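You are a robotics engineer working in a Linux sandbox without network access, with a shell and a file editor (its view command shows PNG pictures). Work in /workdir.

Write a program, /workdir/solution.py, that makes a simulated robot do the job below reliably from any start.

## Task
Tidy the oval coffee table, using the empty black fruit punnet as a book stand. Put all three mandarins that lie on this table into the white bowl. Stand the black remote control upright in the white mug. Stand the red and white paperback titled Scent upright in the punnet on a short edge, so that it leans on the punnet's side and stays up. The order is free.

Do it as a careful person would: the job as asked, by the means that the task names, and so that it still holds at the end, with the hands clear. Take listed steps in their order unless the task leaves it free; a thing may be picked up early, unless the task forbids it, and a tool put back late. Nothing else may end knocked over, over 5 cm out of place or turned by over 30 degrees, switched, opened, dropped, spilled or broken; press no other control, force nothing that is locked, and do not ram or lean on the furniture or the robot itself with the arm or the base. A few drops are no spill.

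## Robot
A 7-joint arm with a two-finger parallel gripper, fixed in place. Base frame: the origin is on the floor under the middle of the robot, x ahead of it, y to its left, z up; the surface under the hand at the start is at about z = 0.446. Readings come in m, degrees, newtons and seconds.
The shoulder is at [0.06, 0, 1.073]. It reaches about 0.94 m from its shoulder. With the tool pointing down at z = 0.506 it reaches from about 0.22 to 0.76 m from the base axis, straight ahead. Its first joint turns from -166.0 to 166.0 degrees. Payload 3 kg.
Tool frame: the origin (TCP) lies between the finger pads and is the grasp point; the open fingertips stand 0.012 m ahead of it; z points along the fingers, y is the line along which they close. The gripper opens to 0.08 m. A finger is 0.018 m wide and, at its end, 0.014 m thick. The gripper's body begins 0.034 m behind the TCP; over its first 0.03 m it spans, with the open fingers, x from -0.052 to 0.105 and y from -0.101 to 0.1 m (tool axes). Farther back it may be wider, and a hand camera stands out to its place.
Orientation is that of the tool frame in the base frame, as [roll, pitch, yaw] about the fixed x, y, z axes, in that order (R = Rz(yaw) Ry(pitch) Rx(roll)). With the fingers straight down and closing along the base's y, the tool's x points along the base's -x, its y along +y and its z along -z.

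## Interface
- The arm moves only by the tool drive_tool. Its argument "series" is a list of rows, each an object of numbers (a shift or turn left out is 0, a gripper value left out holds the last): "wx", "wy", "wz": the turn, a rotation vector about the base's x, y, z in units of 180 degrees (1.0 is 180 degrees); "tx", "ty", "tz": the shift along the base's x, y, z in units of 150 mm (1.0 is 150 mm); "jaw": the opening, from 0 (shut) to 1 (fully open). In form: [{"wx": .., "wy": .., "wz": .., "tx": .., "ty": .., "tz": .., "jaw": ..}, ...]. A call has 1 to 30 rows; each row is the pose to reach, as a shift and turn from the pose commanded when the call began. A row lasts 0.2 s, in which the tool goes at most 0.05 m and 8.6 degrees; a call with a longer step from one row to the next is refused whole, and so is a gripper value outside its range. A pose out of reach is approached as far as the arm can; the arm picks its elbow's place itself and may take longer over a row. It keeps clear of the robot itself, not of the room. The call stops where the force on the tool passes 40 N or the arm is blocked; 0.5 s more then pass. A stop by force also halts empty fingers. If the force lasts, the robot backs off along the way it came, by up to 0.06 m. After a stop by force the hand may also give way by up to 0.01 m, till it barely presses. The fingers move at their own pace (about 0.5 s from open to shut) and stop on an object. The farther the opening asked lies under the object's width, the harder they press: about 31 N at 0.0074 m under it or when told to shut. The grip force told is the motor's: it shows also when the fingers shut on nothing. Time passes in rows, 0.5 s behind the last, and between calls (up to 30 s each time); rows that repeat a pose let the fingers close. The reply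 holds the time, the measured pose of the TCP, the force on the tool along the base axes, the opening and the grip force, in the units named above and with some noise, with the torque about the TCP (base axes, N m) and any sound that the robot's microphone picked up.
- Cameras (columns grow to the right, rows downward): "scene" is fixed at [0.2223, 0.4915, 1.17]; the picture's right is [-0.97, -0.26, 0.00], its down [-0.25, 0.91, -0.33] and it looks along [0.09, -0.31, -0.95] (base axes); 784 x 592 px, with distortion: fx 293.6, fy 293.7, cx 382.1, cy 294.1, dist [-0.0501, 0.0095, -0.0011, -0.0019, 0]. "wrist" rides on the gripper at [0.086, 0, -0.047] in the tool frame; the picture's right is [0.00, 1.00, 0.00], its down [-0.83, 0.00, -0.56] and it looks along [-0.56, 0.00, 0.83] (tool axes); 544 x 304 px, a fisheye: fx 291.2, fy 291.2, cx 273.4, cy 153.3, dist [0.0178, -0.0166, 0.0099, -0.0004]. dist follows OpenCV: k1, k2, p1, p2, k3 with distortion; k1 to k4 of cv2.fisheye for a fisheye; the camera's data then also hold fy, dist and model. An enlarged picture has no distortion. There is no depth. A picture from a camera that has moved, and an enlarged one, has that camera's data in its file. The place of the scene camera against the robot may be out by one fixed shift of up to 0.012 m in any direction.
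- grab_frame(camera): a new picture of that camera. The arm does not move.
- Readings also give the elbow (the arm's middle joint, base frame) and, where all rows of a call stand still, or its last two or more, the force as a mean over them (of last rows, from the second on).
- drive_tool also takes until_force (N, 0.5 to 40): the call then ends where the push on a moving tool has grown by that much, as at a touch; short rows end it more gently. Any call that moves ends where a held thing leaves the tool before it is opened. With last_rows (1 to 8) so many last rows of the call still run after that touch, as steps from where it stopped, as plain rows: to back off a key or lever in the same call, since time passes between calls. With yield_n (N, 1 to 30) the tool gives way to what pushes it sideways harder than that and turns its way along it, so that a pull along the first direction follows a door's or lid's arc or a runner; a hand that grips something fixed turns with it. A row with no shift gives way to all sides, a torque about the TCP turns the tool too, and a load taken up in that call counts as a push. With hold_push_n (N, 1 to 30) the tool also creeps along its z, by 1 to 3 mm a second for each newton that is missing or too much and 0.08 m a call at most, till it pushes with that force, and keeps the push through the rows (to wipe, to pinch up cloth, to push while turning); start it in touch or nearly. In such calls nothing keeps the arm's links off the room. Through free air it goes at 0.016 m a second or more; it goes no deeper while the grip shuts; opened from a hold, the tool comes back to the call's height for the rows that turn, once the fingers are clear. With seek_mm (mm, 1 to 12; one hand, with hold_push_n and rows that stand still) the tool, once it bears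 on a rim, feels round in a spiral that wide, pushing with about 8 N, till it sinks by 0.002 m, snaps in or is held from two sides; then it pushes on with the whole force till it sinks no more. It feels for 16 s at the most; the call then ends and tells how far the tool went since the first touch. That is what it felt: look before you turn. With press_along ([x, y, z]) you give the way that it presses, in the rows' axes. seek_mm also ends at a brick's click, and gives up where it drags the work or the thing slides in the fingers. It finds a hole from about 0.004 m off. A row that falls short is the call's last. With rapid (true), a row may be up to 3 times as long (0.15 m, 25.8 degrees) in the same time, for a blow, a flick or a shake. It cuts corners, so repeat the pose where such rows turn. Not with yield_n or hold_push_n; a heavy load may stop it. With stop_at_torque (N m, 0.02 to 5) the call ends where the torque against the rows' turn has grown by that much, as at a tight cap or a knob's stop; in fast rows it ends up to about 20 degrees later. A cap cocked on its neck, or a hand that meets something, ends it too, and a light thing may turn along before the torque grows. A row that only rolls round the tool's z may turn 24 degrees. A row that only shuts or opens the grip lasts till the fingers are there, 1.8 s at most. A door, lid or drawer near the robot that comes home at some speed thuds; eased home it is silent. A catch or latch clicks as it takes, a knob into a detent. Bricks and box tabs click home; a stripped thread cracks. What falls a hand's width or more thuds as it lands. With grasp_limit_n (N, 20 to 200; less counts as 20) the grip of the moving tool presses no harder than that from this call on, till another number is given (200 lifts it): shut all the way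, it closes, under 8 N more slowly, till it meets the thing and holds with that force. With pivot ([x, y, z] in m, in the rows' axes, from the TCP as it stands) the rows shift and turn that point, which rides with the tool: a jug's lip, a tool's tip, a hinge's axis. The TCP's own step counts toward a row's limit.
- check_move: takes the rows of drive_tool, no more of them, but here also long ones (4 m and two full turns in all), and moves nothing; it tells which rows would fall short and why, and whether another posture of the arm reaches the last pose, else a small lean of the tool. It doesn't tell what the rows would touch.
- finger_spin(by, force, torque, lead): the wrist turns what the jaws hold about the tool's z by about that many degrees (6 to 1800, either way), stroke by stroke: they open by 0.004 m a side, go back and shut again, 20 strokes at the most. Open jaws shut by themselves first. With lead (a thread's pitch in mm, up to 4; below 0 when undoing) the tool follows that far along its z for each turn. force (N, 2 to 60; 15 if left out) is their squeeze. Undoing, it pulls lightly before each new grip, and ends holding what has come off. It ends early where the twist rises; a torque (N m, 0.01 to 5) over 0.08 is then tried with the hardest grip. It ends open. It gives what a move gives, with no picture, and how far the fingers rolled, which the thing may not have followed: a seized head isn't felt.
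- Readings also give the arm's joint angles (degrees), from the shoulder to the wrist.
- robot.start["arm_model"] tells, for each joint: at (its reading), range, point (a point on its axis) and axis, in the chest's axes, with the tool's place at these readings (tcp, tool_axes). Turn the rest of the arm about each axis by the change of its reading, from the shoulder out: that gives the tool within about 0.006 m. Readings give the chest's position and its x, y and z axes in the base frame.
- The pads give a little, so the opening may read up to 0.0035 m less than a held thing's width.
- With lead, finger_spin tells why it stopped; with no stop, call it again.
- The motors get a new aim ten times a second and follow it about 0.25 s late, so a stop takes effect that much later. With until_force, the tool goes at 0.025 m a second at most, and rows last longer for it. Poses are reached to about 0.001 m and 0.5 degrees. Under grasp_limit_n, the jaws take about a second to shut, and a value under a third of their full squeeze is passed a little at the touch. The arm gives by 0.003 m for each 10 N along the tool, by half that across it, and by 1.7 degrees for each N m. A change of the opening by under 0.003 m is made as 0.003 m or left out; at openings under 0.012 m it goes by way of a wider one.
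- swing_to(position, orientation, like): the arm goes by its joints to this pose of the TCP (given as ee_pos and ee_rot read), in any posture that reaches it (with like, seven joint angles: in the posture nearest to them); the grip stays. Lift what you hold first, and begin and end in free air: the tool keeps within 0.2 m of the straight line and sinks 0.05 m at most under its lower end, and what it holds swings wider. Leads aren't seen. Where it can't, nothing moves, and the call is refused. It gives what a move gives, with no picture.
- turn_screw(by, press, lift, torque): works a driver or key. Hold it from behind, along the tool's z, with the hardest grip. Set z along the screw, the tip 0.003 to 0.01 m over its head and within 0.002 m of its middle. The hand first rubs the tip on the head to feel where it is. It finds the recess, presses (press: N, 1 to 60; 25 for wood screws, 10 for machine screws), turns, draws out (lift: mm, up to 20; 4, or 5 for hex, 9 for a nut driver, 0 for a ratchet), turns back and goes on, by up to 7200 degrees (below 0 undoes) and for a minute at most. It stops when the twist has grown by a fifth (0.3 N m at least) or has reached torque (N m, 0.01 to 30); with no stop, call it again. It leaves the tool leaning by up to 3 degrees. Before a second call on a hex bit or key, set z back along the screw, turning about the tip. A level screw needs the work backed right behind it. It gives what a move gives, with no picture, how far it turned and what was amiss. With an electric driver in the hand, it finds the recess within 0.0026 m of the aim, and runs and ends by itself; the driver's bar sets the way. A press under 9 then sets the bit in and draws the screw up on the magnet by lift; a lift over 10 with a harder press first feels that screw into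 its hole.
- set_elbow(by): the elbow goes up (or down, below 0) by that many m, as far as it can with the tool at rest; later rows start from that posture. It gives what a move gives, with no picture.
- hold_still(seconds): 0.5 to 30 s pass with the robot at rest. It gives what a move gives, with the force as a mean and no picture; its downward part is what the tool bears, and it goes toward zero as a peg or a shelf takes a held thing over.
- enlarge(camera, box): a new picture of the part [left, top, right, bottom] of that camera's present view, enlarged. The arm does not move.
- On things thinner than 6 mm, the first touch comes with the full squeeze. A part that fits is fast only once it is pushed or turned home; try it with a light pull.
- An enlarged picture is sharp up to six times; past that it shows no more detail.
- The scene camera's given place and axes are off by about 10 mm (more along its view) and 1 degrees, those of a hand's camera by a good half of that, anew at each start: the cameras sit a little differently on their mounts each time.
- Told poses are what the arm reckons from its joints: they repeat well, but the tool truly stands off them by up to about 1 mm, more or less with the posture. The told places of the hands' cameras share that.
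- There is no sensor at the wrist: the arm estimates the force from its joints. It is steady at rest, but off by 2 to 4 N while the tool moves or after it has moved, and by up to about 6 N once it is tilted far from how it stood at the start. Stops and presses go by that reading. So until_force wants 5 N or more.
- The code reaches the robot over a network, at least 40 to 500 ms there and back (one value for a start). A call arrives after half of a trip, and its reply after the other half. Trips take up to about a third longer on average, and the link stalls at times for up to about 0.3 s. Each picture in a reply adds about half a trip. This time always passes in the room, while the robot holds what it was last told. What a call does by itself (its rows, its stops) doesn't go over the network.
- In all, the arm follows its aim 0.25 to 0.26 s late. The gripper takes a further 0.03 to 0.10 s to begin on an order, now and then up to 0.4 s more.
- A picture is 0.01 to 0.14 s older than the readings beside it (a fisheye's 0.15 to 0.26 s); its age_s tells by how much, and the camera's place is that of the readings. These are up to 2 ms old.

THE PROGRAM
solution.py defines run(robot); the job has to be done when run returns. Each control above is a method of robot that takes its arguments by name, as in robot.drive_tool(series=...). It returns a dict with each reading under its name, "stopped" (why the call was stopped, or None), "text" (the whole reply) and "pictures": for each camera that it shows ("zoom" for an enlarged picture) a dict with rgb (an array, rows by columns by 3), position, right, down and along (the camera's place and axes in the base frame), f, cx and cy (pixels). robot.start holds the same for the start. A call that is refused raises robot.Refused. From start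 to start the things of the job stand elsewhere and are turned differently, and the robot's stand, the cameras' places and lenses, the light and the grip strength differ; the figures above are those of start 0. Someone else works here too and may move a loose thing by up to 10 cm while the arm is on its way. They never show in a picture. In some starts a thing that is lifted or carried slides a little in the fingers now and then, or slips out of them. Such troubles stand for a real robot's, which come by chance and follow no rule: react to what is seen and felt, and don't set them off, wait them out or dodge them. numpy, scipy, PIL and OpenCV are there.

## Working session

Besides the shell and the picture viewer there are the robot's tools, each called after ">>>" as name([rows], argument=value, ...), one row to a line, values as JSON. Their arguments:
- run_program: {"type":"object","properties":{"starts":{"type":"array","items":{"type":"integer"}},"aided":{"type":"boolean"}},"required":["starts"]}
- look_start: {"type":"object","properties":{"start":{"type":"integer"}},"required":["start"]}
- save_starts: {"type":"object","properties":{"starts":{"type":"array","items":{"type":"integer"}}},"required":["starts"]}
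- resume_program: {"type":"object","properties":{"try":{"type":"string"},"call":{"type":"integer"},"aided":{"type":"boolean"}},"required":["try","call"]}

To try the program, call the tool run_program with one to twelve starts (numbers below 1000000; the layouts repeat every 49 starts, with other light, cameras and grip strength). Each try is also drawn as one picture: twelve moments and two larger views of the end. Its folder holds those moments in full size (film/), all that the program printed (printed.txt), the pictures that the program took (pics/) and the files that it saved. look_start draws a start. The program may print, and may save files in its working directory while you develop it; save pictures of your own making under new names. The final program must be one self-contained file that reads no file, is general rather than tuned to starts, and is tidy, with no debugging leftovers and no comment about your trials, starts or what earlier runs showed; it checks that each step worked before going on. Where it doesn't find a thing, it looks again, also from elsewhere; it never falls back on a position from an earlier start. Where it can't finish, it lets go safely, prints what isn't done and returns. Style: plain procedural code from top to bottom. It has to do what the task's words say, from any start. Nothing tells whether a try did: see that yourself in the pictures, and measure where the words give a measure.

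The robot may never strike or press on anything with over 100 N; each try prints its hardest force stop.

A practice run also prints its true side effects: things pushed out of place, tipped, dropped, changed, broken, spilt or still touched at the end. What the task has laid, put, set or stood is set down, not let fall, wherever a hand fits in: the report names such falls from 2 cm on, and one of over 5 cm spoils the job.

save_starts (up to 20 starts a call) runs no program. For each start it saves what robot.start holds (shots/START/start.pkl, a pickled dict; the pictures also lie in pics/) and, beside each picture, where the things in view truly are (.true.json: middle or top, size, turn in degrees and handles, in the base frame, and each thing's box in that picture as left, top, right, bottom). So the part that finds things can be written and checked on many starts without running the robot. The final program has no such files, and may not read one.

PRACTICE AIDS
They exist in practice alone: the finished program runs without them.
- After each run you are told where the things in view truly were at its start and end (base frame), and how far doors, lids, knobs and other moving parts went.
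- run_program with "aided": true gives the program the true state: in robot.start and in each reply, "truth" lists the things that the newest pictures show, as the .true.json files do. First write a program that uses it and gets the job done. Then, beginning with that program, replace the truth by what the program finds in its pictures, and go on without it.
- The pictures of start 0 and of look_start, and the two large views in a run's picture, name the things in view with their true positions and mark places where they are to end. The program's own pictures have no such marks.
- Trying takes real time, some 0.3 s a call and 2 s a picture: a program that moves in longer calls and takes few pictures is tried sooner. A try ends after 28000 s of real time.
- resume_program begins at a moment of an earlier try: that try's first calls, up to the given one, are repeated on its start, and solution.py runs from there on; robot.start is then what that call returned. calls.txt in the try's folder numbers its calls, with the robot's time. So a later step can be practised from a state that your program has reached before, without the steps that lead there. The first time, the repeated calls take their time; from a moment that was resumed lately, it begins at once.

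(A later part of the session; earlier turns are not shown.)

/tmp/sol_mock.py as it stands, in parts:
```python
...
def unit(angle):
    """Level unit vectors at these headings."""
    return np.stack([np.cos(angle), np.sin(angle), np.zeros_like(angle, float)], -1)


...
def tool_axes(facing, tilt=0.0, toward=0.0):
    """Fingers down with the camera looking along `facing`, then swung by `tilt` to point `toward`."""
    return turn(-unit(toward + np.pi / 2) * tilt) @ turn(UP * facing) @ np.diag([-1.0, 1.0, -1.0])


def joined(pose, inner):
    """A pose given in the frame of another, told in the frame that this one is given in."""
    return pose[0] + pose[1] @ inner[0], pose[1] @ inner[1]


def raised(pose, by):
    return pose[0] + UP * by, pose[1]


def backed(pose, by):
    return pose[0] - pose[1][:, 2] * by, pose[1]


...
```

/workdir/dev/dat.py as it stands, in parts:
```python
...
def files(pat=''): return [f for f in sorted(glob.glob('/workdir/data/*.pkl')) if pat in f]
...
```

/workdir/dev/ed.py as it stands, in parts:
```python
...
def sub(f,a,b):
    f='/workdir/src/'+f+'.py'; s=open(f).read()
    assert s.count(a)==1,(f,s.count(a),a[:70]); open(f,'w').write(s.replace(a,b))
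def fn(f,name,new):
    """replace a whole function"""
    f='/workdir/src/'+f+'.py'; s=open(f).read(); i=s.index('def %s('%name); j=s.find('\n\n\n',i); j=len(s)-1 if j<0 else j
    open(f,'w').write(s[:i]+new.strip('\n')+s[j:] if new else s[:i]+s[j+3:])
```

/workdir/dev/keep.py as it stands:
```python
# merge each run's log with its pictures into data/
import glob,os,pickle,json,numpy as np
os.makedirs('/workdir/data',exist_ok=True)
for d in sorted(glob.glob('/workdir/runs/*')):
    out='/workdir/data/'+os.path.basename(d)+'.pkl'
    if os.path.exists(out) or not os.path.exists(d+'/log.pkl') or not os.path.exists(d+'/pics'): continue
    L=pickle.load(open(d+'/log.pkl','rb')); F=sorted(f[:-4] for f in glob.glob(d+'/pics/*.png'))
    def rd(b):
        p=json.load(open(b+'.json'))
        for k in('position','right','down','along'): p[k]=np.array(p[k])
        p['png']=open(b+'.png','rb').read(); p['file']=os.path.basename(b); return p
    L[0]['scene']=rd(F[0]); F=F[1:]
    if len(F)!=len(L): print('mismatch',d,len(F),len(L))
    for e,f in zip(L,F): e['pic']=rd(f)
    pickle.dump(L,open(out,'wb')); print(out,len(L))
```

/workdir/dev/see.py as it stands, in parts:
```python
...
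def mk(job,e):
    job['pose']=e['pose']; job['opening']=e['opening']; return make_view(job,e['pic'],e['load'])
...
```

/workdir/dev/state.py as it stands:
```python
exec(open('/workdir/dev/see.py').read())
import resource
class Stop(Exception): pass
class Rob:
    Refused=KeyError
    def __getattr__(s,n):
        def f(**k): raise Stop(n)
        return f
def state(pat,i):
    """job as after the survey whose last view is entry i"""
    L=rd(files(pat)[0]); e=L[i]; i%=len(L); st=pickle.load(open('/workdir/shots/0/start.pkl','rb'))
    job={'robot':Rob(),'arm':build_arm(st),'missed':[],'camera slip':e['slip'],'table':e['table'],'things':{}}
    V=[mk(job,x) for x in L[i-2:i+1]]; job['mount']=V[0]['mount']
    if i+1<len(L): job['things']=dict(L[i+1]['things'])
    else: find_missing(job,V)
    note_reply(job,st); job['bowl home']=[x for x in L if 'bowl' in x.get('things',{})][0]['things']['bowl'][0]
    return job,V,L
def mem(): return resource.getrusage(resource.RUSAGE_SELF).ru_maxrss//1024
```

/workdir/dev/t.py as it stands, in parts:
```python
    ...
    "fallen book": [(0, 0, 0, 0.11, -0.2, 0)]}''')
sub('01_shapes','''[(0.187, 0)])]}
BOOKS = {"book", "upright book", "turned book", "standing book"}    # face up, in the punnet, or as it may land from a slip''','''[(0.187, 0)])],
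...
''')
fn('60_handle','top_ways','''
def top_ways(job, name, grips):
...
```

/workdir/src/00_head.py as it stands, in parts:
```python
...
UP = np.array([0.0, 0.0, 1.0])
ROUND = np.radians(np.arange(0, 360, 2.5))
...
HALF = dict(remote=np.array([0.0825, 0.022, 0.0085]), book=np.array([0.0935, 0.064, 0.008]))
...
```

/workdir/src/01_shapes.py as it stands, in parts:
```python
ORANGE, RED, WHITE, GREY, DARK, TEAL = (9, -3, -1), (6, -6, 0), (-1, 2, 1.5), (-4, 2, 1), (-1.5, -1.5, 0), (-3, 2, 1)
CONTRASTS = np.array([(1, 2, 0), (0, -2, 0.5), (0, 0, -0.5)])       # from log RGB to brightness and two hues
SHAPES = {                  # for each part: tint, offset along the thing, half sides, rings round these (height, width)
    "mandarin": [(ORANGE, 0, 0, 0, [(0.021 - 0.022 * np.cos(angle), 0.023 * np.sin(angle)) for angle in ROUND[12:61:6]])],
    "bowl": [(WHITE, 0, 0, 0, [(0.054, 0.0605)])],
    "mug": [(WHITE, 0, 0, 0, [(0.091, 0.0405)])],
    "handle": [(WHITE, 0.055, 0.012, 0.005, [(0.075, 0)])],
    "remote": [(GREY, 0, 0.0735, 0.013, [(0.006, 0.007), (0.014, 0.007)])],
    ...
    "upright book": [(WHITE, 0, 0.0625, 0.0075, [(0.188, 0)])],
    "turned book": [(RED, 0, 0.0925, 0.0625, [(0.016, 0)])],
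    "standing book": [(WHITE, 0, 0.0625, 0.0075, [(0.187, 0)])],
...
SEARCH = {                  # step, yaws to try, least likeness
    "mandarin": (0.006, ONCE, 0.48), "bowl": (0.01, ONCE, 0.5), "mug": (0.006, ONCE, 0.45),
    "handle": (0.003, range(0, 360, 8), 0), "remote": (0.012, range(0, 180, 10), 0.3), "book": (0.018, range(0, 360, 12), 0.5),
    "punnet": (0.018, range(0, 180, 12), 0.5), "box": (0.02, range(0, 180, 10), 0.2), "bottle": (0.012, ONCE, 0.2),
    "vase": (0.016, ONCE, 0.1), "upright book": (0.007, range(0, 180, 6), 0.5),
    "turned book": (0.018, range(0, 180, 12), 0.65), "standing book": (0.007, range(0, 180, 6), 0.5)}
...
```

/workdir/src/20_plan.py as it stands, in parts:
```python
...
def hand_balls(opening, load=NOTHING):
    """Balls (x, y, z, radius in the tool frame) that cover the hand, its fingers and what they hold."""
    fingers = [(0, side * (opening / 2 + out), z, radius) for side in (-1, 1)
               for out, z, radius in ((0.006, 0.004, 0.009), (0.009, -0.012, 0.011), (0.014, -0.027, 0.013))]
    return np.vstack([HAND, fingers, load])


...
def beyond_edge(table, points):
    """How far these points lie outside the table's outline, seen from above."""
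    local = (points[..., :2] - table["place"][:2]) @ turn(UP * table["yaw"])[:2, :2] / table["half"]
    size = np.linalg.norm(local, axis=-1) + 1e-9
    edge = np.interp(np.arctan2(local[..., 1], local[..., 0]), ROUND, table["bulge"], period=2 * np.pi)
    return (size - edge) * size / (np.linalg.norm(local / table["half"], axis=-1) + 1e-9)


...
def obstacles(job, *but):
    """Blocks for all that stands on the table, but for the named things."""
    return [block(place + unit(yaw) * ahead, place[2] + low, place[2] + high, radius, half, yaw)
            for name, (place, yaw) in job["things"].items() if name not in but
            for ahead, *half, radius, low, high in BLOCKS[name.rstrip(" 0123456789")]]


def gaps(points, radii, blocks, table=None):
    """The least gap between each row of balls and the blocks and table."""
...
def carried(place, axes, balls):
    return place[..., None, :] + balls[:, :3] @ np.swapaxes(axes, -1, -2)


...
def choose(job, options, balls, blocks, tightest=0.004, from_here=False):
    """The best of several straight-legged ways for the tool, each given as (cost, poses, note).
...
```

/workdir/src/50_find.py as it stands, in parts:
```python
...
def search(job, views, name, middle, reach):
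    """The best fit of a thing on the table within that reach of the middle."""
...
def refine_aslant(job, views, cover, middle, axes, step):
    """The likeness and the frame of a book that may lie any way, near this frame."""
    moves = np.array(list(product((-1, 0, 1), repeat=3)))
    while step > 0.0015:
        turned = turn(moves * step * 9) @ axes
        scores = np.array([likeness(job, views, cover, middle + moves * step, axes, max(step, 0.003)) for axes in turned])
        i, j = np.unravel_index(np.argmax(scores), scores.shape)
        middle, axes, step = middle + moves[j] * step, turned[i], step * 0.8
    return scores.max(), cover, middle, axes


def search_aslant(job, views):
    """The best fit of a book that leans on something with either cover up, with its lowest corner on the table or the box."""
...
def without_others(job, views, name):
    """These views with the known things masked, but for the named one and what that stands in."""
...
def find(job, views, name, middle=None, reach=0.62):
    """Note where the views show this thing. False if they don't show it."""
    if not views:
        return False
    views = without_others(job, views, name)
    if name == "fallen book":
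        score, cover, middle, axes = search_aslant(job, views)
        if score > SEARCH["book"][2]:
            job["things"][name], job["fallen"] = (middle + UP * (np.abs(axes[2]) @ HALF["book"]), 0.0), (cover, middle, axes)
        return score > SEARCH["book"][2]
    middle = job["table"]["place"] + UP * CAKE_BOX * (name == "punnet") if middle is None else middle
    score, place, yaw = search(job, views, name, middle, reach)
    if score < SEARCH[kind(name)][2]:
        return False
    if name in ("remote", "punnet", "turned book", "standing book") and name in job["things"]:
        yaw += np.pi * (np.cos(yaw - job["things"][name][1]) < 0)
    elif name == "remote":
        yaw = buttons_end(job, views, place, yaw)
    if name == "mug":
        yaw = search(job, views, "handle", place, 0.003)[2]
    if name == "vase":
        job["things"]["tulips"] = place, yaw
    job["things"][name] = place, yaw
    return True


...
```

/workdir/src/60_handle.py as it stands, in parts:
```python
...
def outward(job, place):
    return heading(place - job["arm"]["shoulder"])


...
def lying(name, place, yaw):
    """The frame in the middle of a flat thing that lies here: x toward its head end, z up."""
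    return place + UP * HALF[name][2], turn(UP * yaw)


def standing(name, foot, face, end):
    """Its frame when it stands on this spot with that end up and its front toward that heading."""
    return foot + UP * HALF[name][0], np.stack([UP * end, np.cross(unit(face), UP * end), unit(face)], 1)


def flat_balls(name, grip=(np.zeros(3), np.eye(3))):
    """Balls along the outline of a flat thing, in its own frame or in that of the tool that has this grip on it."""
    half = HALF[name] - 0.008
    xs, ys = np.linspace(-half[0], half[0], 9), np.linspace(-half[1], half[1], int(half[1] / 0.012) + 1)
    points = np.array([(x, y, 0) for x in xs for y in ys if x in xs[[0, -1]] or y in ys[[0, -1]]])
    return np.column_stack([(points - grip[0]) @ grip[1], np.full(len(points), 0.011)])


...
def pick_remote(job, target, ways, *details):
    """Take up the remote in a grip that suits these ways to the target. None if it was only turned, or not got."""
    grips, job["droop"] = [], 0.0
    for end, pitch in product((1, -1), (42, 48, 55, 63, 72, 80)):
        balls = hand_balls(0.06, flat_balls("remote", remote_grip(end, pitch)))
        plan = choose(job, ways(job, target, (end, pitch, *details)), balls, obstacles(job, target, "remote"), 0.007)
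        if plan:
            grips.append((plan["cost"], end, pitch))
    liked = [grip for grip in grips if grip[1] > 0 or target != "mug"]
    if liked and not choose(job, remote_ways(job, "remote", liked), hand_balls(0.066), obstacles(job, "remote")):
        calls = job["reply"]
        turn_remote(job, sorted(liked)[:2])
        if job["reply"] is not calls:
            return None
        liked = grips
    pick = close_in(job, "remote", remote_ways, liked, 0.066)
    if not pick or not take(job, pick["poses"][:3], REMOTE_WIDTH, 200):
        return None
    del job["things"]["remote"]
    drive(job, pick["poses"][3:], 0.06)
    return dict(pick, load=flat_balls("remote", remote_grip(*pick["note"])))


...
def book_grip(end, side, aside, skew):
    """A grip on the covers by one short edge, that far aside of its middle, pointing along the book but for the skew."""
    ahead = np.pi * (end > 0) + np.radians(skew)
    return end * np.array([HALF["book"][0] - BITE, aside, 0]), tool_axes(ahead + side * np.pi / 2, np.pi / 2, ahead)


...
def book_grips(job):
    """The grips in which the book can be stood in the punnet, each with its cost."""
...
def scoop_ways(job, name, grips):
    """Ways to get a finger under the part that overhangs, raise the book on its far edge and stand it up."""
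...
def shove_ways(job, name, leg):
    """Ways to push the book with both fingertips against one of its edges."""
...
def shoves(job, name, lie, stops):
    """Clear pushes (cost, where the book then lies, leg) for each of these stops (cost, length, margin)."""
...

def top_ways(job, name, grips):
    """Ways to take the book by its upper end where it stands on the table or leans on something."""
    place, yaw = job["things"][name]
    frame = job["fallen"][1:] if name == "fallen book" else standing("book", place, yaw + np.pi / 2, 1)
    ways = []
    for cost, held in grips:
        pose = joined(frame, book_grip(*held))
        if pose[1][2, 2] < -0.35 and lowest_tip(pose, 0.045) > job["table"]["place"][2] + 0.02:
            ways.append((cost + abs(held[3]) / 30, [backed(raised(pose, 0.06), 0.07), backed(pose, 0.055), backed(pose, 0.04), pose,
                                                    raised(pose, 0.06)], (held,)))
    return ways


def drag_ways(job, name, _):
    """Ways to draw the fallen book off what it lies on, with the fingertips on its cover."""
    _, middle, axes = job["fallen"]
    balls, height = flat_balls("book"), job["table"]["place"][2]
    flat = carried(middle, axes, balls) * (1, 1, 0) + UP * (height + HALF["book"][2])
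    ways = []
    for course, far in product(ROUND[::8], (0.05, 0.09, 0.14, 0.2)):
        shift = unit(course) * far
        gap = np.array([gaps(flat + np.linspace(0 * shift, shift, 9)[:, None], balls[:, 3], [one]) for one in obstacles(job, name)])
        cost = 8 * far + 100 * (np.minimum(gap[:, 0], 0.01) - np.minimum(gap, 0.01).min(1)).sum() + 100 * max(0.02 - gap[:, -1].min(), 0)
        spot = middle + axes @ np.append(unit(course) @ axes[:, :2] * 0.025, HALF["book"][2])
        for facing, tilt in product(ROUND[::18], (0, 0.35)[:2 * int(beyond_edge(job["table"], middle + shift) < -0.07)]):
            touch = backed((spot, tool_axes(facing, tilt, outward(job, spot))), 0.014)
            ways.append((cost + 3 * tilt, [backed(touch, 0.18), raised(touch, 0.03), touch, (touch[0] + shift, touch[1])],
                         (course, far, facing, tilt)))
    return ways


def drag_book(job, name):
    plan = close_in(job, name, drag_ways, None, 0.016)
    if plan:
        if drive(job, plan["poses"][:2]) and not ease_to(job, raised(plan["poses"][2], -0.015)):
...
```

View /workdir/view/a.jpg

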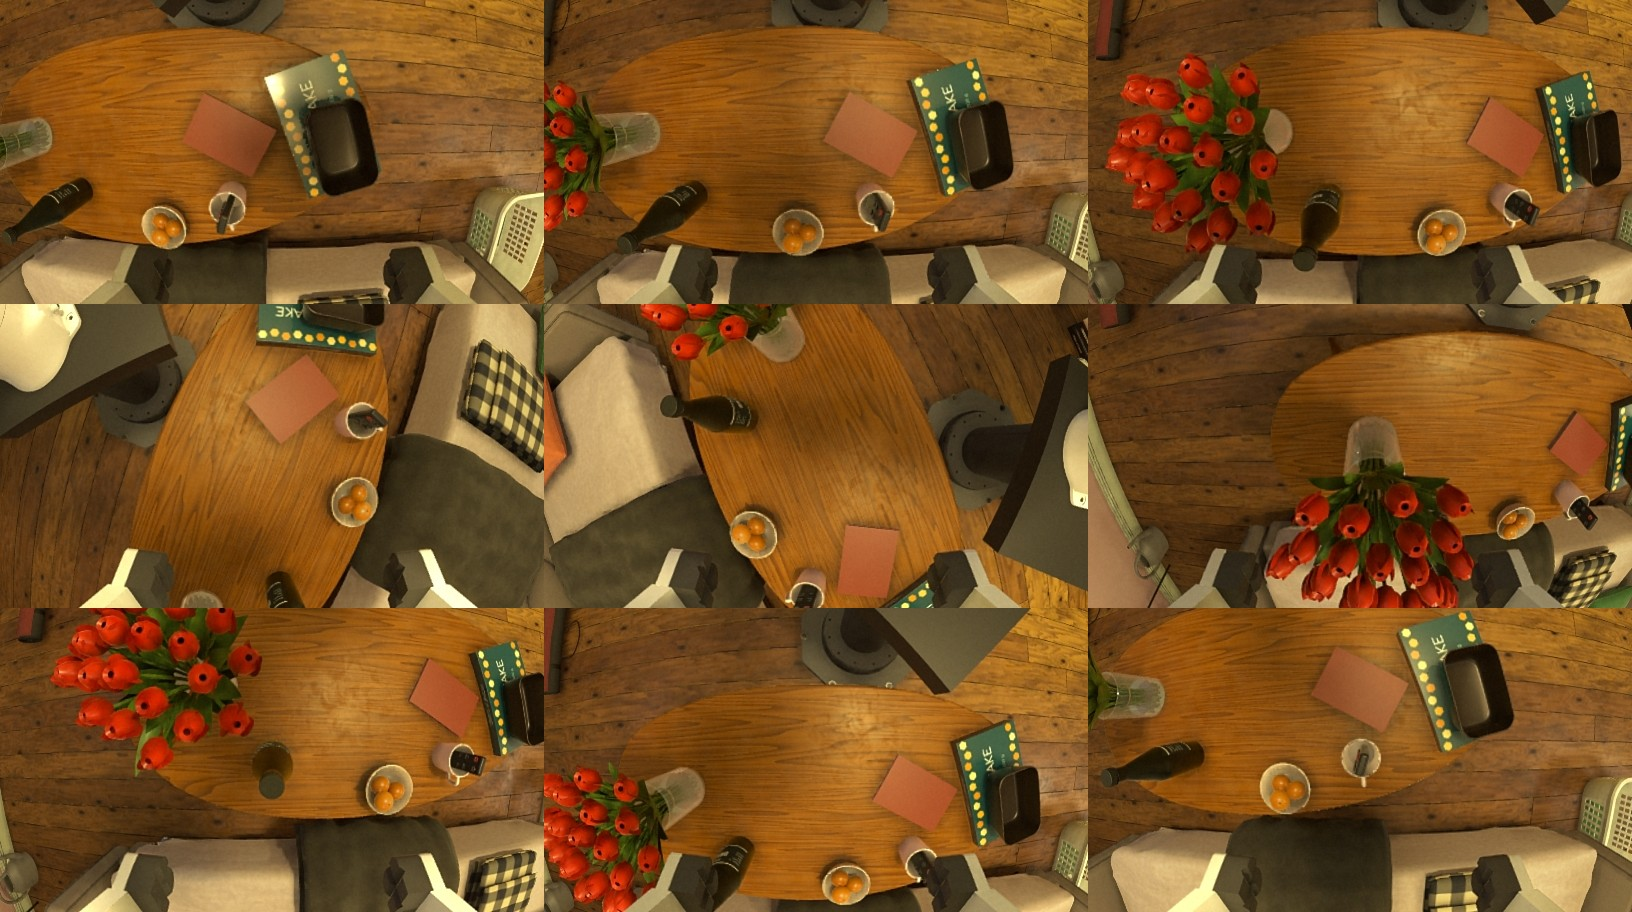

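```bash
cd /workdir && python dev/keep.py >/dev/null; ls data | tail -3; cat > /tmp/t1.py <<'E'
exec(open('/workdir/dev/state.py').read())
for tint in ((6,-6,0),(4,-7,3),(3,-6,3),(5,-7,2)):
    SHAPES['turned book'][0]=(tint,)+SHAPES['turned book'][0][1:]
    for pat,i in (('030_start31',14),('030_start31',17),('030_start31',4)):
        job,V,L=state(pat,i); job['things'].pop('fallen book',None)
        W=without_others(job,V,'turned book')
        print(tint,pat,i,search(job,W,'turned book',job['table']['place'],0.62))
    job,V,L=state('030_start31',4); job['things'].pop('fallen book',None); V=[mk(job,x) for x in L[2:11]]
    W=without_others(job,V,'fallen book'); print('aslant',search_aslant(job,W)[:3], [ (x['name'],x.get('centre'),x.get('yaw'),x.get('tilt')) for x in L[3]['truth'] if x['name']=='paperback'])
E
python /tmp/t1.py
```

```text
029_start42.pkl
029_start446.pkl
030_start31.pklTraceback (most recent call last):
  File "/tmp/t1.py", line 5, in <module>
    job,V,L=state(pat,i); job['things'].pop('fallen book',None)
            ~~~~~^^^^^^^
  File "<string>", line 11, in state
  File "<string>", line 8, in rd
KeyError: 'pic'
```

```bash
cd /workdir && cat dev/keep.py; cat dev/rec.py; cat dev/mk.sh; ls runs/030_start31/pics | wc -l
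```

```text
# merge each run's log with its pictures into data/
import glob,os,pickle,json,numpy as np
os.makedirs('/workdir/data',exist_ok=True)
for d in sorted(glob.glob('/workdir/runs/*')):
    out='/workdir/data/'+os.path.basename(d)+'.pkl'
    if os.path.exists(out) or not os.path.exists(d+'/log.pkl') or not os.path.exists(d+'/pics'): continue
    L=pickle.load(open(d+'/log.pkl','rb')); F=sorted(f[:-4] for f in glob.glob(d+'/pics/*.png'))
    def rd(b):
        p=json.load(open(b+'.json'))
        for k in('position','right','down','along'): p[k]=np.array(p[k])
        p['png']=open(b+'.png','rb').read(); p['file']=os.path.basename(b); return p
    L[0]['scene']=rd(F[0]); F=F[1:]
    if len(F)!=len(L): print('mismatch',d,len(F),len(L))
    for e,f in zip(L,F): e['pic']=rd(f)
    pickle.dump(L,open(out,'wb')); print(out,len(L))


import pickle as _pickle, sys as _sys, time as _time
np.set_printoptions(precision=3,suppress=True,linewidth=170)
_LOG=[]; _take_view=take_view; _TR={}
def take_view(job,load=NOTHING):
    v=_take_view(job,load); f=_sys._getframe(1); tag=[]
    while f: tag.append(f.f_code.co_name+(':'+f.f_locals['name'] if f.f_code.co_name in('look_at','still_there') else '')); f=f.f_back
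    if not _LOG: _LOG.append(dict(tag='start',truth=job['robot'].start.get('truth',[]),shoulder=job['arm']['shoulder'],pose=(job['arm']['tcp'],job['arm']['tool']),opening=0.08,load=NOTHING))
    tag=([t for t in tag if ':' in t]+['over' if 'find_table' not in tag else 'first' if 'overviews' in tag else 'rough'])[0]
    v['truth']=[x for x in job['robot'].last.get('truth',[]) if 'button' not in x['name']]; v['n']=len(_LOG)
    _LOG.append(dict(tag=tag,pose=job['pose'],opening=job['opening'],truth=v['truth'],load=load,time=job['reply']['time'],things=dict(job['things']),table=dict(job['table']),slip=job['camera slip'].copy()))
    _pickle.dump(_LOG,open('log.pkl','wb')); return v
def _true_things(T,z):
    th={}; k=0
    for x in T:
        if 'yaw' not in x: continue
        n=x['name']; c=np.array(x['centre']); y=np.radians(x['yaw']); foot=np.array([c[0],c[1],z]); flat=x.get('tilt',0)<20 or x.get('tilt',0)>160
        if n=='rice bowl': th['bowl']=foot,y
        if n=='mug': th['mug']=foot-unit(y)*0.0155,y
        if n=='fruit punnet': th['punnet']=foot+UP*CAKE_BOX,y
        if n=='television remote': th['remote' if flat else 'upright remote']=foot,y+np.pi/2
        if n=='paperback': th['book' if flat else 'upright book']=foot,y+np.pi
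        if n=='mandarin': th['mandarin %d'%k]=c-UP*0.0205,0.0; k+=1
    return th
_search,_find,_refine=search,find,refine; _SC={}
def search(job,views,name,*a):
    r=_search(job,views,name,*a); _SC[name]=r[0]; return r
def refine(*a,**k):
    r=_refine(*a,**k)
    if _sys._getframe(1).f_code.co_name=='still_there': print('  = still',a[2],'view',a[1][0]['n'],'%.2f'%r[0],((r[1]-a[3])*1000).round(1))
    return r
def find(job,views,name,*a):
    r=_find(job,views,name,*a); e=''
    T=_true_things([x for v in views[-3:] for x in v.get('truth',[])],job['table']['place'][2]); c=[t for n,t in T.items() if kind(n)==kind(name)]
    if r and c:
        p,y=job['things'][name]; t=min(c,key=lambda t:np.linalg.norm(t[0]-p)); e='err %s'%((p-t[0])*1000).round(1)+(' %.1f'%np.degrees(wrap(y-t[1])) if name in('mug','remote','book','punnet') else '')
    print('  = find',name,'views',[v.get('n',0) for v in views][-3:],r,'%.2f'%_SC.get(name,0),job['things'][name][0] if r else '',e)
    return r
def _named(f):
    def g(job,name):
        b=job['reply']; t=_time.process_time(); print(' TRY',f.__name__,name); f(job,name)
        if job['reply'] is not b: print('STEP',f.__name__,name,'cpu %.0f'%(_time.process_time()-t))
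    return g
for _n in 'mandarin_to_bowl pull_bowl hook_mandarin rake_mandarin return_bowl remote_to_mug book_to_punnet'.split(): globals()[_n]=_named(globals()[_n])
_still=still_there
def still_there(job,name,load):
    r=_still(job,name,load); print('  = still',name,r); return r
#!/bin/bash
cd /workdir; cat src/*.py dev/rec.py $1 dev/wrap.py > solution.py
40
```

```bash
cd /workdir && python - <<'E'
s=open('dev/keep.py').read()
s=s.replace("L[0]['scene']=rd(F[0]); F=F[1:]","L[0]['scene']=rd(F[0]); F=F[1:] if 'scene' in F[0] else F[:1]+F")
open('dev/keep.py','w').write(s)
E
rm data/030_start31.pkl; python dev/keep.py; python /tmp/t1.py
```

```text
/workdir/data/030_start31.pkl 21
(6, -6, 0) 030_start31 14 (np.float64(0.2737208190536223), array([0.281, 0.418, 0.453]), np.float64(1.8781246191860141))
(6, -6, 0) 030_start31 17 (np.float64(0.24788257142286427), array([0.283, 0.415, 0.453]), np.float64(1.8913004818103158))
(6, -6, 0) 030_start31 4 (np.float64(0.3772126875338985), array([0.286, 0.469, 0.453]), np.float64(1.8358148126713323))
aslant (np.float64(0.664431187561875), 'turned book', array([0.284, 0.466, 0.483])) [('paperback', [0.284, 0.468, 0.482], 106.0, 164)]
(4, -7, 3) 030_start31 14 (np.float64(0.5687280930730354), array([0.283, 0.415, 0.453]), np.float64(1.8900452734686082))
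(4, -7, 3) 030_start31 17 (np.float64(0.5400397611358753), array([0.283, 0.415, 0.453]), np.float64(1.8903587878658252))
(4, -7, 3) 030_start31 4 (np.float64(0.45880448712066857), array([0.285, 0.47 , 0.453]), np.float64(1.8466342902950685))
aslant (np.float64(0.7790312553423827), 'turned book', array([0.284, 0.466, 0.485])) [('paperback', [0.284, 0.468, 0.482], 106.0, 164)]
(3, -6, 3) 030_start31 14 (np.float64(0.5478830368623673), array([0.283, 0.415, 0.453]), np.float64(1.8902619437473278))
(3, -6, 3) 030_start31 17 (np.float64(0.5170698662288965), array([0.283, 0.415, 0.453]), np.float64(1.8900323137071486))
(3, -6, 3) 030_start31 4 (np.float64(0.413285006715941), array([0.285, 0.47 , 0.453]), np.float64(1.8452561750996912))
aslant (np.float64(0.728957020405439), 'turned book', array([0.285, 0.467, 0.485])) [('paperback', [0.284, 0.468, 0.482], 106.0, 164)]
(5, -7, 2) 030_start31 14 (np.float64(0.47182696901887), array([0.283, 0.416, 0.453]), np.float64(1.8880008153472094))
(5, -7, 2) 030_start31 17 (np.float64(0.4525969253825669), array([0.283, 0.415, 0.453]), np.float64(1.8921440900552686))
(5, -7, 2) 030_start31 4 (np.float64(0.4517462404789435), array([0.285, 0.47 , 0.453]), np.float64(1.845807400090312))
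aslant (np.float64(0.7668009750278425), 'turned book', array([0.284, 0.466, 0.485])) [('paperback', [0.284, 0.468, 0.482], 106.0, 164)]
```

```bash
cd /workdir && cat > /tmp/t1.py <<'E'
exec(open('/workdir/dev/state.py').read())
SHAPES['turned book'][0]=((7,-12,5),)+SHAPES['turned book'][0][1:]
def tilt(job,W,name,r):
    b,_,m,a=refine_aslant(job,W,name,*lying(name,r[1],r[2]),0.012); return '%.2f tilt %.1f dz %.1f'%(b,np.degrees(np.arccos(a[2,2])),(m[2]-r[1][2]-0.008)*1000)
for pat,i in (('030_start31',14),('030_start31',17),('030_start31',20),('030_start31',4),('030_start31',7),('030_start31',10)):
    job,V,L=state(pat,i); job['things'].pop('fallen book',None); job['things'].pop('turned book',None)
    W=without_others(job,V,'turned book'); r=search(job,W,'turned book',job['table']['place'],0.62)
    print(pat,i,r,tilt(job,W,'turned book',r))
for f in files('029')+files('028'):
    L=rd(f); I=[i for i in range(2,len(L)-1) if all(e['tag']=='over' for e in L[i-2:i+1]) and L[i+1]['tag']!='over' and 'book' in L[i+1]['things']]
    for i in I[:1]+I[-1:]:
        job,V,L=state(os.path.basename(f),i); W=without_others(job,V,'book'); r=search(job,W,'book',job['things']['book'][0],0.05)
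        t=tilt(job,W,'book',r)
        W2=without_others(job,V,'turned book'); r2=search(job,W2,'turned book',job['table']['place'],0.62)
        r3=search(job,W,'turned book',job['things']['book'][0],0.1)
        print(os.path.basename(f),i,'%.2f'%r[0],t,'false turned %.2f  on book %.2f'%(r2[0],r3[0]))
E
python /tmp/t1.py
```

```text
030_start31 14 (np.float64(0.7809260566922569), array([0.283, 0.415, 0.453]), np.float64(1.8903698022415707)) 0.91 tilt 2.5 dz 2.1
030_start31 17 (np.float64(0.7500938256579968), array([0.283, 0.415, 0.453]), np.float64(1.890170915776662)) 0.88 tilt 6.0 dz -3.0
030_start31 20 (np.float64(0.7640598723460971), array([0.284, 0.415, 0.453]), np.float64(1.8908136014016932)) 0.89 tilt 3.4 dz 2.1
030_start31 4 (np.float64(0.6094379646008758), array([0.285, 0.47 , 0.453]), np.float64(1.8464282133426815)) 0.92 tilt 10.0 dz 17.1
030_start31 7 (np.float64(0.6061806452390064), array([0.283, 0.471, 0.453]), np.float64(1.8487367414724931)) 0.86 tilt 13.6 dz 24.0
030_start31 10 (np.float64(0.5442998978102849), array([0.284, 0.471, 0.453]), np.float64(1.842505901867419)) 0.88 tilt 15.0 dz 19.5
029_start10.pkl 16 0.80 0.84 tilt 6.2 dz -3.4 false turned 0.37  on book 0.79
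029_start10.pkl 43 0.81 0.86 tilt 4.8 dz 0.0 false turned 0.15  on book 0.78
029_start12.pkl 14 0.72 0.73 tilt 2.9 dz -1.2 false turned 0.22  on book 0.34
029_start12.pkl 48 0.75 0.78 tilt 2.9 dz 1.5 false turned 0.23  on book 0.18
029_start216.pkl 14 0.78 0.81 tilt 1.5 dz 0.0 false turned 0.57  on book 0.77
029_start216.pkl 56 0.79 0.82 tilt 2.0 dz -2.6 false turned 0.26  on book 0.72
029_start22.pkl 14 0.78 0.82 tilt 1.8 dz -0.2 false turned 0.15  on book 0.55
029_start22.pkl 48 0.78 0.83 tilt 0.8 dz 2.4 false turned 0.14  on book 0.54
029_start24.pkl 16 0.84 0.86 tilt 1.6 dz -0.8 false turned 0.13  on book 0.67
029_start24.pkl 54 0.83 0.83 tilt 0.8 dz 0.5 false turned 0.12  on book 0.41
029_start28.pkl 14 0.86 0.87 tilt 1.0 dz -0.8 false turned 0.37  on book 0.50
029_start28.pkl 51 0.86 0.87 tilt 0.6 dz -0.3 false turned 0.36  on book 0.53
029_start31.pkl 16 0.76 0.78 tilt 7.4 dz -3.5 false turned 0.21  on book 0.70
029_start31.pkl 42 0.75 0.77 tilt 6.2 dz -3.5 false turned 0.25  on book 0.41
029_start319.pkl 14 0.81 0.82 tilt 6.6 dz -3.8 false turned 0.25  on book 0.58
029_start319.pkl 51 0.82 0.82 tilt 6.6 dz -5.8 false turned 0.46  on book 0.66
029_start371.pkl 14 0.81 0.83 tilt 0.9 dz 0.3 false turned 0.40  on book 0.30
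029_start371.pkl 75 0.64 0.64 tilt 0.9 dz 0.5 false turned 0.23  on book 0.31
029_start41.pkl 16 0.72 0.77 tilt 8.1 dz -5.2 false turned 0.35  on book 0.46
029_start41.pkl 34 0.73 0.78 tilt 8.6 dz -3.3 false turned 0.35  on book 0.46
029_start42.pkl 14 0.81 0.84 tilt 3.6 dz 1.5 false turned 0.24  on book 0.68
029_start42.pkl 14 0.81 0.84 tilt 3.6 dz 1.5 false turned 0.24  on book 0.68
029_start446.pkl 14 0.83 0.86 tilt 0.8 dz -0.8 false turned 0.19  on book 0.52
029_start446.pkl 48 0.82 0.84 tilt 0.5 dz -0.3 false turned 0.17  on book 0.45
028_start24.pkl 16 0.85 0.86 tilt 2.5 dz -0.3 false turned 0.15  on book 0.67
028_start24.pkl 52 0.85 0.86 tilt 0.4 dz 1.2 false turned 0.12  on book 0.42
028_start3.pkl 16 0.77 0.81 tilt 5.5 dz -4.5 false turned 0.34  on book 0.51
028_start3.pkl 53 0.78 0.79 tilt 5.3 dz -4.1 false turned 0.29  on book 0.73
028_start37.pkl 16 0.72 0.74 tilt 7.3 dz -1.6 false turned 0.09  on book 0.54
028_start37.pkl 40 0.73 0.74 tilt 6.2 dz -5.0 false turned 0.46  on book 0.49
```

```bash
cd /workdir/dev && cat ed.py && python - <<'E'
from ed import *
sub('01_shapes','ORANGE, RED, WHITE, GREY, DARK, TEAL = (9, -3, -1), (6, -6, 0), (-1, 2, 1.5), (-4, 2, 1), (-1.5, -1.5, 0), (-3, 2, 1)',
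 'ORANGE, RED, CRIMSON, WHITE = (9, -3, -1), (6, -6, 0), (7, -12, 5), (-1, 2, 1.5)     # how log RGB differs from the wood\nGREY, DARK, TEAL = (-4, 2, 1), (-1.5, -1.5, 0), (-3, 2, 1)')
sub('01_shapes','"turned book": [(RED,','"turned book": [(CRIMSON,')
sub('50_find','''    return scores.max(), cover, middle, axes
''','''    return scores.max() - SEARCH[cover][2], cover, middle, axes
''')
sub('50_find','"""The likeness and the frame of a book that may lie any way, near this frame."""','"""For a book that may lie any way near this frame: by how much it is like enough, its cover and its frame."""')
sub('50_find','''        score, cover, middle, axes = search_aslant(job, views)
        if score > SEARCH["book"][2]:
            job["things"][name], job["fallen"] = (middle + UP * (np.abs(axes[2]) @ HALF["book"]), 0.0), (cover, middle, axes)
        return score > SEARCH["book"][2]
''','''        spare, cover, middle, axes = search_aslant(job, views)
        if spare > 0:
            job["things"][name], job["fallen"] = (middle + UP * (np.abs(axes[2]) @ HALF["book"]), 0.0), (cover, middle, axes)
        return spare > 0
''')
sub('50_find','''    if name in ("remote", "punnet", "turned book", "standing book") and name in job["things"]:''','''    if name in ("book", "turned book") and len(views) > 1:
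        middle = refine_aslant(job, views, name, *lying(name, place, yaw), 0.012)[2]
        if middle[2] > place[2] + 0.02:     # it doesn't lie flat
            return False
    if name in ("remote", "punnet", "turned book", "standing book") and name in job["things"]:''')
E
cd ..; tail -30 runs/030_start31/calls.txt | cut -c1-80 | head -5; grep -n "STEP\|#3[23]" runs/030_start31/log.txt | cut -c1-150 | head -30
```

```text
import sys
def sub(f,a,b):
    f='/workdir/src/'+f+'.py'; s=open(f).read()
    assert s.count(a)==1,(f,s.count(a),a[:70]); open(f,'w').write(s.replace(a,b))
def fn(f,name,new):
    """replace a whole function"""
    f='/workdir/src/'+f+'.py'; s=open(f).read(); i=s.index('def %s('%name); j=s.find('\n\n\n',i); j=len(s)-1 if j<0 else j
    open(f,'w').write(s[:i]+new.strip('\n')+s[j:] if new else s[:i]+s[j+3:])
287 576.0 s swing_to
288 577.3 s hold_still
289 577.7 s grab_frame
290 580.3 s swing_to
291 581.6 s hold_still
45:STEP book_to_punnet fallen book cpu 2
```

```bash
cd /workdir && sed -n 1,60p runs/030_start31/calls.txt | cut -c1-60 | tail -5; wc -l runs/030_start31/calls.txt; sed -n 270,290p runs/030_start31/calls.txt | cut -c1-60; python dev/mkres.py 029_start31 241
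```

```text
56 126.9 s drive_tool
57 128.3 s hold_still
58 128.7 s grab_frame
59 130.3 s drive_tool
60 132.2 s drive_tool
316 runs/030_start31/calls.txt
270 526.1 s hold_still
271 526.4 s grab_frame
272 529.2 s swing_to
273 530.6 s hold_still
274 531.0 s grab_frame
275 552.9 s drive_tool
276 555.0 s swing_to
277 557.2 s swing_to
278 559.3 s swing_to
279 560.7 s hold_still
280 561.0 s grab_frame
281 563.6 s drive_tool
282 566.3 s drive_tool
283 568.1 s drive_tool
284 569.8 s drive_tool
285 571.9 s swing_to
286 573.9 s swing_to
287 576.0 s swing_to
288 577.3 s hold_still
289 577.7 s grab_frame
290 580.3 s swing_to
```

>>> resume_program(try="030_start31", call=282, aided=true)

```text
start 31: the program ran to its end; ended at 589 s after 16 calls; force stops 0; side effects: none; picture: runs/031_start31/film.png
truly, at the start (base frame, m): mandarin middle [0.625, 0.337, 0.472], turned 22.0 degrees; rice bowl middle [0.559, 0.459, 0.48], turned -26.0 degrees; mandarin middle [0.378, 0.301, 0.472], turned -102.0 degrees; television remote middle [0.299, 0.394, 0.461], turned -59.0 degrees; mug middle [0.393, 0.537, 0.498], turned 52.0 degrees; paperback middle [0.461, 0.083, 0.46], turned -119.0 degrees; fruit punnet middle [0.113, 0.588, 0.538], turned -117.0 degrees; mandarin middle [0.446, 0.335, 0.472], turned -33.0 degrees; remote channel down button middle [0.308, 0.386, 0.472], slid to -0.0 (shut 0.0, open 0.002); remote channel up button middle [0.329, 0.399, 0.472], slid to -0.0 (shut 0.0, open 0.002); remote volume down button middle [0.297, 0.405, 0.472], slid to -0.0 (shut 0.0, open 0.002); remote mute button middle [0.36, 0.417, 0.472], slid to -0.0 (shut 0.0, open 0.002); remote volume up button middle [0.318, 0.418, 0.472], slid to -0.0 (shut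 0.0, open 0.002); remote power button middle [0.349, 0.436, 0.472], slid to -0.0 (shut 0.0, open 0.002); bottle cap middle [0.709, 0.217, 0.761], turned 17.0 degrees
truly, at the end (base frame, m): 
truly, parts that move: remote channel down button slides from 0 (shut) to 2 (open) mm: -0 at the start, -0 to -0 on the way, -0 at the end; remote channel up button slides from 0 (shut) to 2 (open) mm: -0 at the start, -0 to -0 on the way, -0 at the end; remote volume down button slides from 0 (shut) to 2 (open) mm: -0 at the start, -0 to -0 on the way, -0 at the end; remote mute button slides from 0 (shut) to 2 (open) mm: -0 at the start, -0 to -0 on the way, -0 at the end; remote volume up button slides from 0 (shut) to 2 (open) mm: -0 at the start, -0 to -0 on the way, -0 at the end; remote power button slides from 0 (shut) to 2 (open) mm: -0 at the start, -0 to -0 on the way, -0 at the end
['the paperback is not seen standing in the punnet'] cpu 6
```

```bash
cd /workdir && cut -c1-200 runs/031_start31/log.txt | head -60; cat dev/wrap.py
```

```text
   #4 drive 571.2 2  [0.2805, 0.4383, 0.4978] F [3.7, 2.4, 10.1] o 0.0787 q [97, 80, -22, 98, 141, 18, -45]  
   #5 swing 572.6 0  [0.2808, 0.4381, 0.5597] F [1.9, -0.2, 1.2] o 0.0797 q [98, 69, -23, 107, 138, 17, -45]  
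   #6 swing 574.7 0  [0.1861, 0.59, 0.7157] F [1.1, -1.1, 0.6] o 0.0797 q [89, 46, -14, 111, 95, 38, -22]  
   #7 swing 576.8 0  [0.1257, 0.5816, 0.9057] F [-0.1, -1.4, -0.2] o 0.0797 q [80, 23, -7, 115, 52, 59, 1]  
   #8 swing 578.8 0  [0.1726, 0.4599, 1.0514] F [0.1, 1.1, 0.7] o 0.0797 q [75, 0, -2, 119, 10, 81, 23]  
   #11 swing 582.6 0  [0.367, 0.3296, 1.0556] F [1.6, 0.5, 0.2] o 0.0797 q [60, 0, -13, 118, 0, 88, 1] like [50, 1, -3, 118, 0, 88, 1] 
   #14 swing 586.6 0  [0.5396, 0.1631, 1.056] F [0.4, -0.9, -0.1] o 0.0797 q [30, 9, -8, 108, -9, 88, -21]  
  = find punnet views [2, 3, 4] True 0.86 [0.112 0.59  0.495] 
  = find box views [2, 3, 4] True 0.50 [0.104 0.553 0.453] 
  = find book views [2, 3, 4] False 0.29  
  = find upright book views [2, 3, 4] False 0.27  
  = find bowl views [2, 3, 4] True 0.93 [0.562 0.459 0.453] 
  = find mug views [2, 3, 4] True 0.73 [0.385 0.525 0.453] 
  = find bottle views [2, 3, 4] True 0.49 [0.709 0.216 0.453] 
  = find vase views [2, 3, 4] True 0.33 [0.691 0.006 0.453] 
  = find mandarin 1 views [2, 3, 4] True 0.69 [0.593 0.47  0.489] 
  = find mandarin 2 views [2, 3, 4] True 0.58 [0.554 0.479 0.467] 
  = find mandarin 3 views [2, 3, 4] True 0.63 [0.57  0.447 0.461] 
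  = find turned book views [2, 3, 4] True 0.77 [0.284 0.403 0.453] 
 TRY book_to_punnet turned book
['the paperback is not seen standing in the punnet']


import sys as _sys, time as _time
_run,_close_in=run,close_in
def close_in(job,name,ways,*a,**k):
    p=_close_in(job,name,ways,*a,**k)
    if type(job['robot']).__name__!='Dry': print('  ~',name,ways.__name__,p and (str(p['note']).replace('np.float64',''),'c%.2f slack %.2f room %.3f gap %.3f'%(p['cost'],p['slack'],p['room'],p['gap'])))
    return p
class _Logged:
    def __init__(s,r): s.r=r; s.start=r.start; s.Refused=r.Refused; s.n=0
    def __getattr__(s,n):
        def f(**k):
            r=s.last=getattr(s.r,n)(**k); s.n+=1
            if n in('drive_tool','swing_to'):
                st=r['stopped']
                print('   #%d'%s.n,n[:5],r['time'],len(k.get('series',[])),k.get('until_force',''),r['ee_pos'],'F',r['ft_force'],'o',r['opening'],'q',np.round(r['joint angles']).astype(int).tolist(),'like %s'%np.round(k['like']).astype(int).tolist() if 'like' in k and np.abs(np.array(k['like'])-r['joint angles']).max()>8 else '','STOP '+st[:100] if st else '')
            return r
        return f
def run(robot):
    if type(robot).__name__=='Dry': return _run(robot)
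    out=_sys.stdout; _sys.stdout=open('log.txt','w',buffering=1)
    try: _run(_Logged(robot))
    finally: _sys.stdout=out; print(' '.join(l.split()[1][:4] if l.startswith('STEP') else l.strip() for l in open('log.txt') if not l.startswith(' '))[-400:],'cpu %d'%_time.process_time())
```

```bash
cd /workdir && python dev/keep.py; cat > /tmp/t1.py <<'E'
exec(open('/workdir/dev/state.py').read())
job,V,L=state('031_start31',4); name='turned book'
print(job['things'][name], job['table']['place'], np.degrees(job['table']['yaw']), beyond_edge(job['table'],job['things'][name][0]))
grips=book_grips(job); print(len(grips))
overhangs = [(0, 0.3, 0.056), (0.2, 0.3, 0.047), (0.8, 0.3, 0.039)]
detours = [(0, far, 0.065) for far in (0.07, 0.16)]
for stops in (overhangs,detours):
    G=shoves(job,name,job['things'][name],stops); print(len(G))
    for g in G:
        ok=bool(choose(job, shove_ways(job, name, g[2]), hand_balls(0.07), obstacles(job, name)))
        there=dict(job,things={**job['things'],name:g[1]})
        sc=bool(choose(job,scoop_ways(there,name,grips),hand_balls(0.06),obstacles(job,name),0.012)) if stops is overhangs else ''
        if ok: print(g[2],g[1][0],np.degrees(g[1][1]).round(),ok,sc)
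E
python /tmp/t1.py
```

```text
/workdir/data/031_start31.pkl 5
(array([0.284, 0.403, 0.453]), np.float64(1.8892947780089275)) [0.464 0.257 0.453] -44.04255335557303 -0.343232305708327
64
15
30
```

```bash
cd /workdir/dev && python - <<'E'
from ed import *
sub('60_handle','''def top_ways(job, name, grips):
    """Ways to take the book by its upper end where it stands on the table or leans on something."""
    place, yaw = job["things"][name]
    frame = job["fallen"][1:] if name == "fallen book" else standing("book", place, yaw + np.pi / 2, 1)
    ways = []
    for cost, held in grips:
        pose = joined(frame, book_grip(*held))
''','''def book_frame(job, name):
    place, yaw = job["things"][name]
    if name == "standing book":
        return standing("book", place, yaw + np.pi / 2, 1)
    return job["fallen"][1:] if name == "fallen book" else lying(name, place, yaw)


def top_ways(job, name, grips):
    """Ways to take the book by its upper end where it stands on the table or leans on something."""
    ways = []
    for cost, held in grips:
        pose = joined(book_frame(job, name), book_grip(*held))
''')
fn('60_handle','drag_ways','''
def drag_ways(job, name, _):
    """Ways to draw the book into the open, off what it lies on or against, with the fingertips on its cover."""
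    (middle, axes), table, balls = book_frame(job, name), job["table"], flat_balls("book")
    flat = carried(middle, axes, balls) * (1, 1, 0) + UP * (table["place"][2] + HALF["book"][2])
    ways = []
    for course, far in product(ROUND[::8], (0.05, 0.09, 0.14, 0.2)):
        shift = unit(course) * far
        if beyond_edge(table, middle + shift) > -0.07:
            continue
        swept = flat + np.linspace(0 * shift, shift, 9)[:, None]
        gap = np.array([gaps(swept, balls[:, 3], [one]) for one in obstacles(job, name)])
        rubbed = (np.minimum(gap[:, 0], 0.01) - np.minimum(gap, 0.01).min(1)).sum()
        cost = 100 * rubbed + 30 * max(0.09 - gap[:, -1].min(), 0) + 5 * np.linalg.norm((middle + shift - table["place"])[:2])
        spot = middle + axes @ np.append(unit(course) @ axes[:, :2] * 0.025, HALF["book"][2])
        for facing, tilt in product(ROUND[::18], (0, 0.35)):
            touch = backed((spot, tool_axes(facing, tilt, outward(job, spot))), 0.014)
            poses = [backed(touch, 0.18), raised(touch, 0.03), touch, (touch[0] + shift, touch[1])]
            ways.append((cost + 3 * (tilt + far), poses, (course, far, facing, tilt)))
    return ways
''')
sub('60_handle','''        if job["reply"] is not calls:
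            return


def scoop_book''','''        if job["reply"] is not calls:
            return
    drag_book(job, name)


def scoop_book''')
E
cd ..; python dev/mkres.py 031_start31 296; tail -3 runs/031_start31/calls.txt
```

```text
296 586.6 s swing_to
297 587.9 s hold_still
298 588.3 s grab_frame
```

>>> resume_program(try="031_start31", call=296, aided=true)

```text
start 31: the program ran to its end; ended at 781 s after 96 calls; force stops 0; side effects: none; picture: runs/032_start31/film.png
truly, at the start (base frame, m): mandarin middle [0.625, 0.337, 0.472], turned 22.0 degrees; rice bowl middle [0.559, 0.459, 0.48], turned -26.0 degrees; mandarin middle [0.378, 0.301, 0.472], turned -102.0 degrees; television remote middle [0.299, 0.394, 0.461], turned -59.0 degrees; mug middle [0.393, 0.537, 0.498], turned 52.0 degrees; paperback middle [0.461, 0.083, 0.46], turned -119.0 degrees; fruit punnet middle [0.113, 0.588, 0.538], turned -117.0 degrees; mandarin middle [0.446, 0.335, 0.472], turned -33.0 degrees; remote channel down button middle [0.308, 0.386, 0.472], slid to -0.0 (shut 0.0, open 0.002); remote channel up button middle [0.329, 0.399, 0.472], slid to -0.0 (shut 0.0, open 0.002); remote volume down button middle [0.297, 0.405, 0.472], slid to -0.0 (shut 0.0, open 0.002); remote mute button middle [0.36, 0.417, 0.472], slid to -0.0 (shut 0.0, open 0.002); remote volume up button middle [0.318, 0.418, 0.472], slid to -0.0 (shut 0.0, open 0.002); remote power button middle [0.349, 0.436, 0.472], slid to -0.0 (shut 0.0, open 0.002); bottle cap middle [0.709, 0.217, 0.761], turned 17.0 degrees
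truly, at the end (base frame, m): mandarin middle [0.569, 0.445, 0.478], turned -5.0 degrees; rice bowl middle [0.562, 0.459, 0.48], turned -25.0 degrees; mandarin middle [0.59, 0.47, 0.506], turned -122.0 degrees; television remote middle [0.383, 0.528, 0.54], turned 30.0 degrees; mug middle [0.393, 0.537, 0.498], turned 52.0 degrees; paperback middle [0.163, 0.565, 0.592], turned 153.0 degrees; fruit punnet middle [0.115, 0.587, 0.538], turned -117.0 degrees; mandarin middle [0.551, 0.48, 0.487], turned -14.0 degrees; bottle cap middle [0.709, 0.217, 0.761], turned 17.0 degrees; tied tulip bunch middle [0.715, 0.016, 0.669], turned -133.0 degrees
truly, parts that move: remote channel down button slides from 0 (shut) to 2 (open) mm: -0 at the start, -0 to -0 on the way, -0 at the end; remote channel up button slides from 0 (shut) to 2 (open) mm: -0 at the start, -0 to -0 on the way, -0 at the end; remote volume down button slides from 0 (shut) to 2 (open) mm: -0 at the start, -0 to -0 on the way, -0 at the end; remote mute button slides from 0 (shut) to 2 (open) mm: -0 at the start, -0 to -0 on the way, -0 at the end; remote volume up button slides from 0 (shut) to 2 (open) mm: -0 at the start, -0 to -0 on the way, -0 at the end; remote power button slides from 0 (shut) to 2 (open) mm: -0 at the start, -0 to -0 on the way, -0 at the end
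book book book [] cpu 27
```

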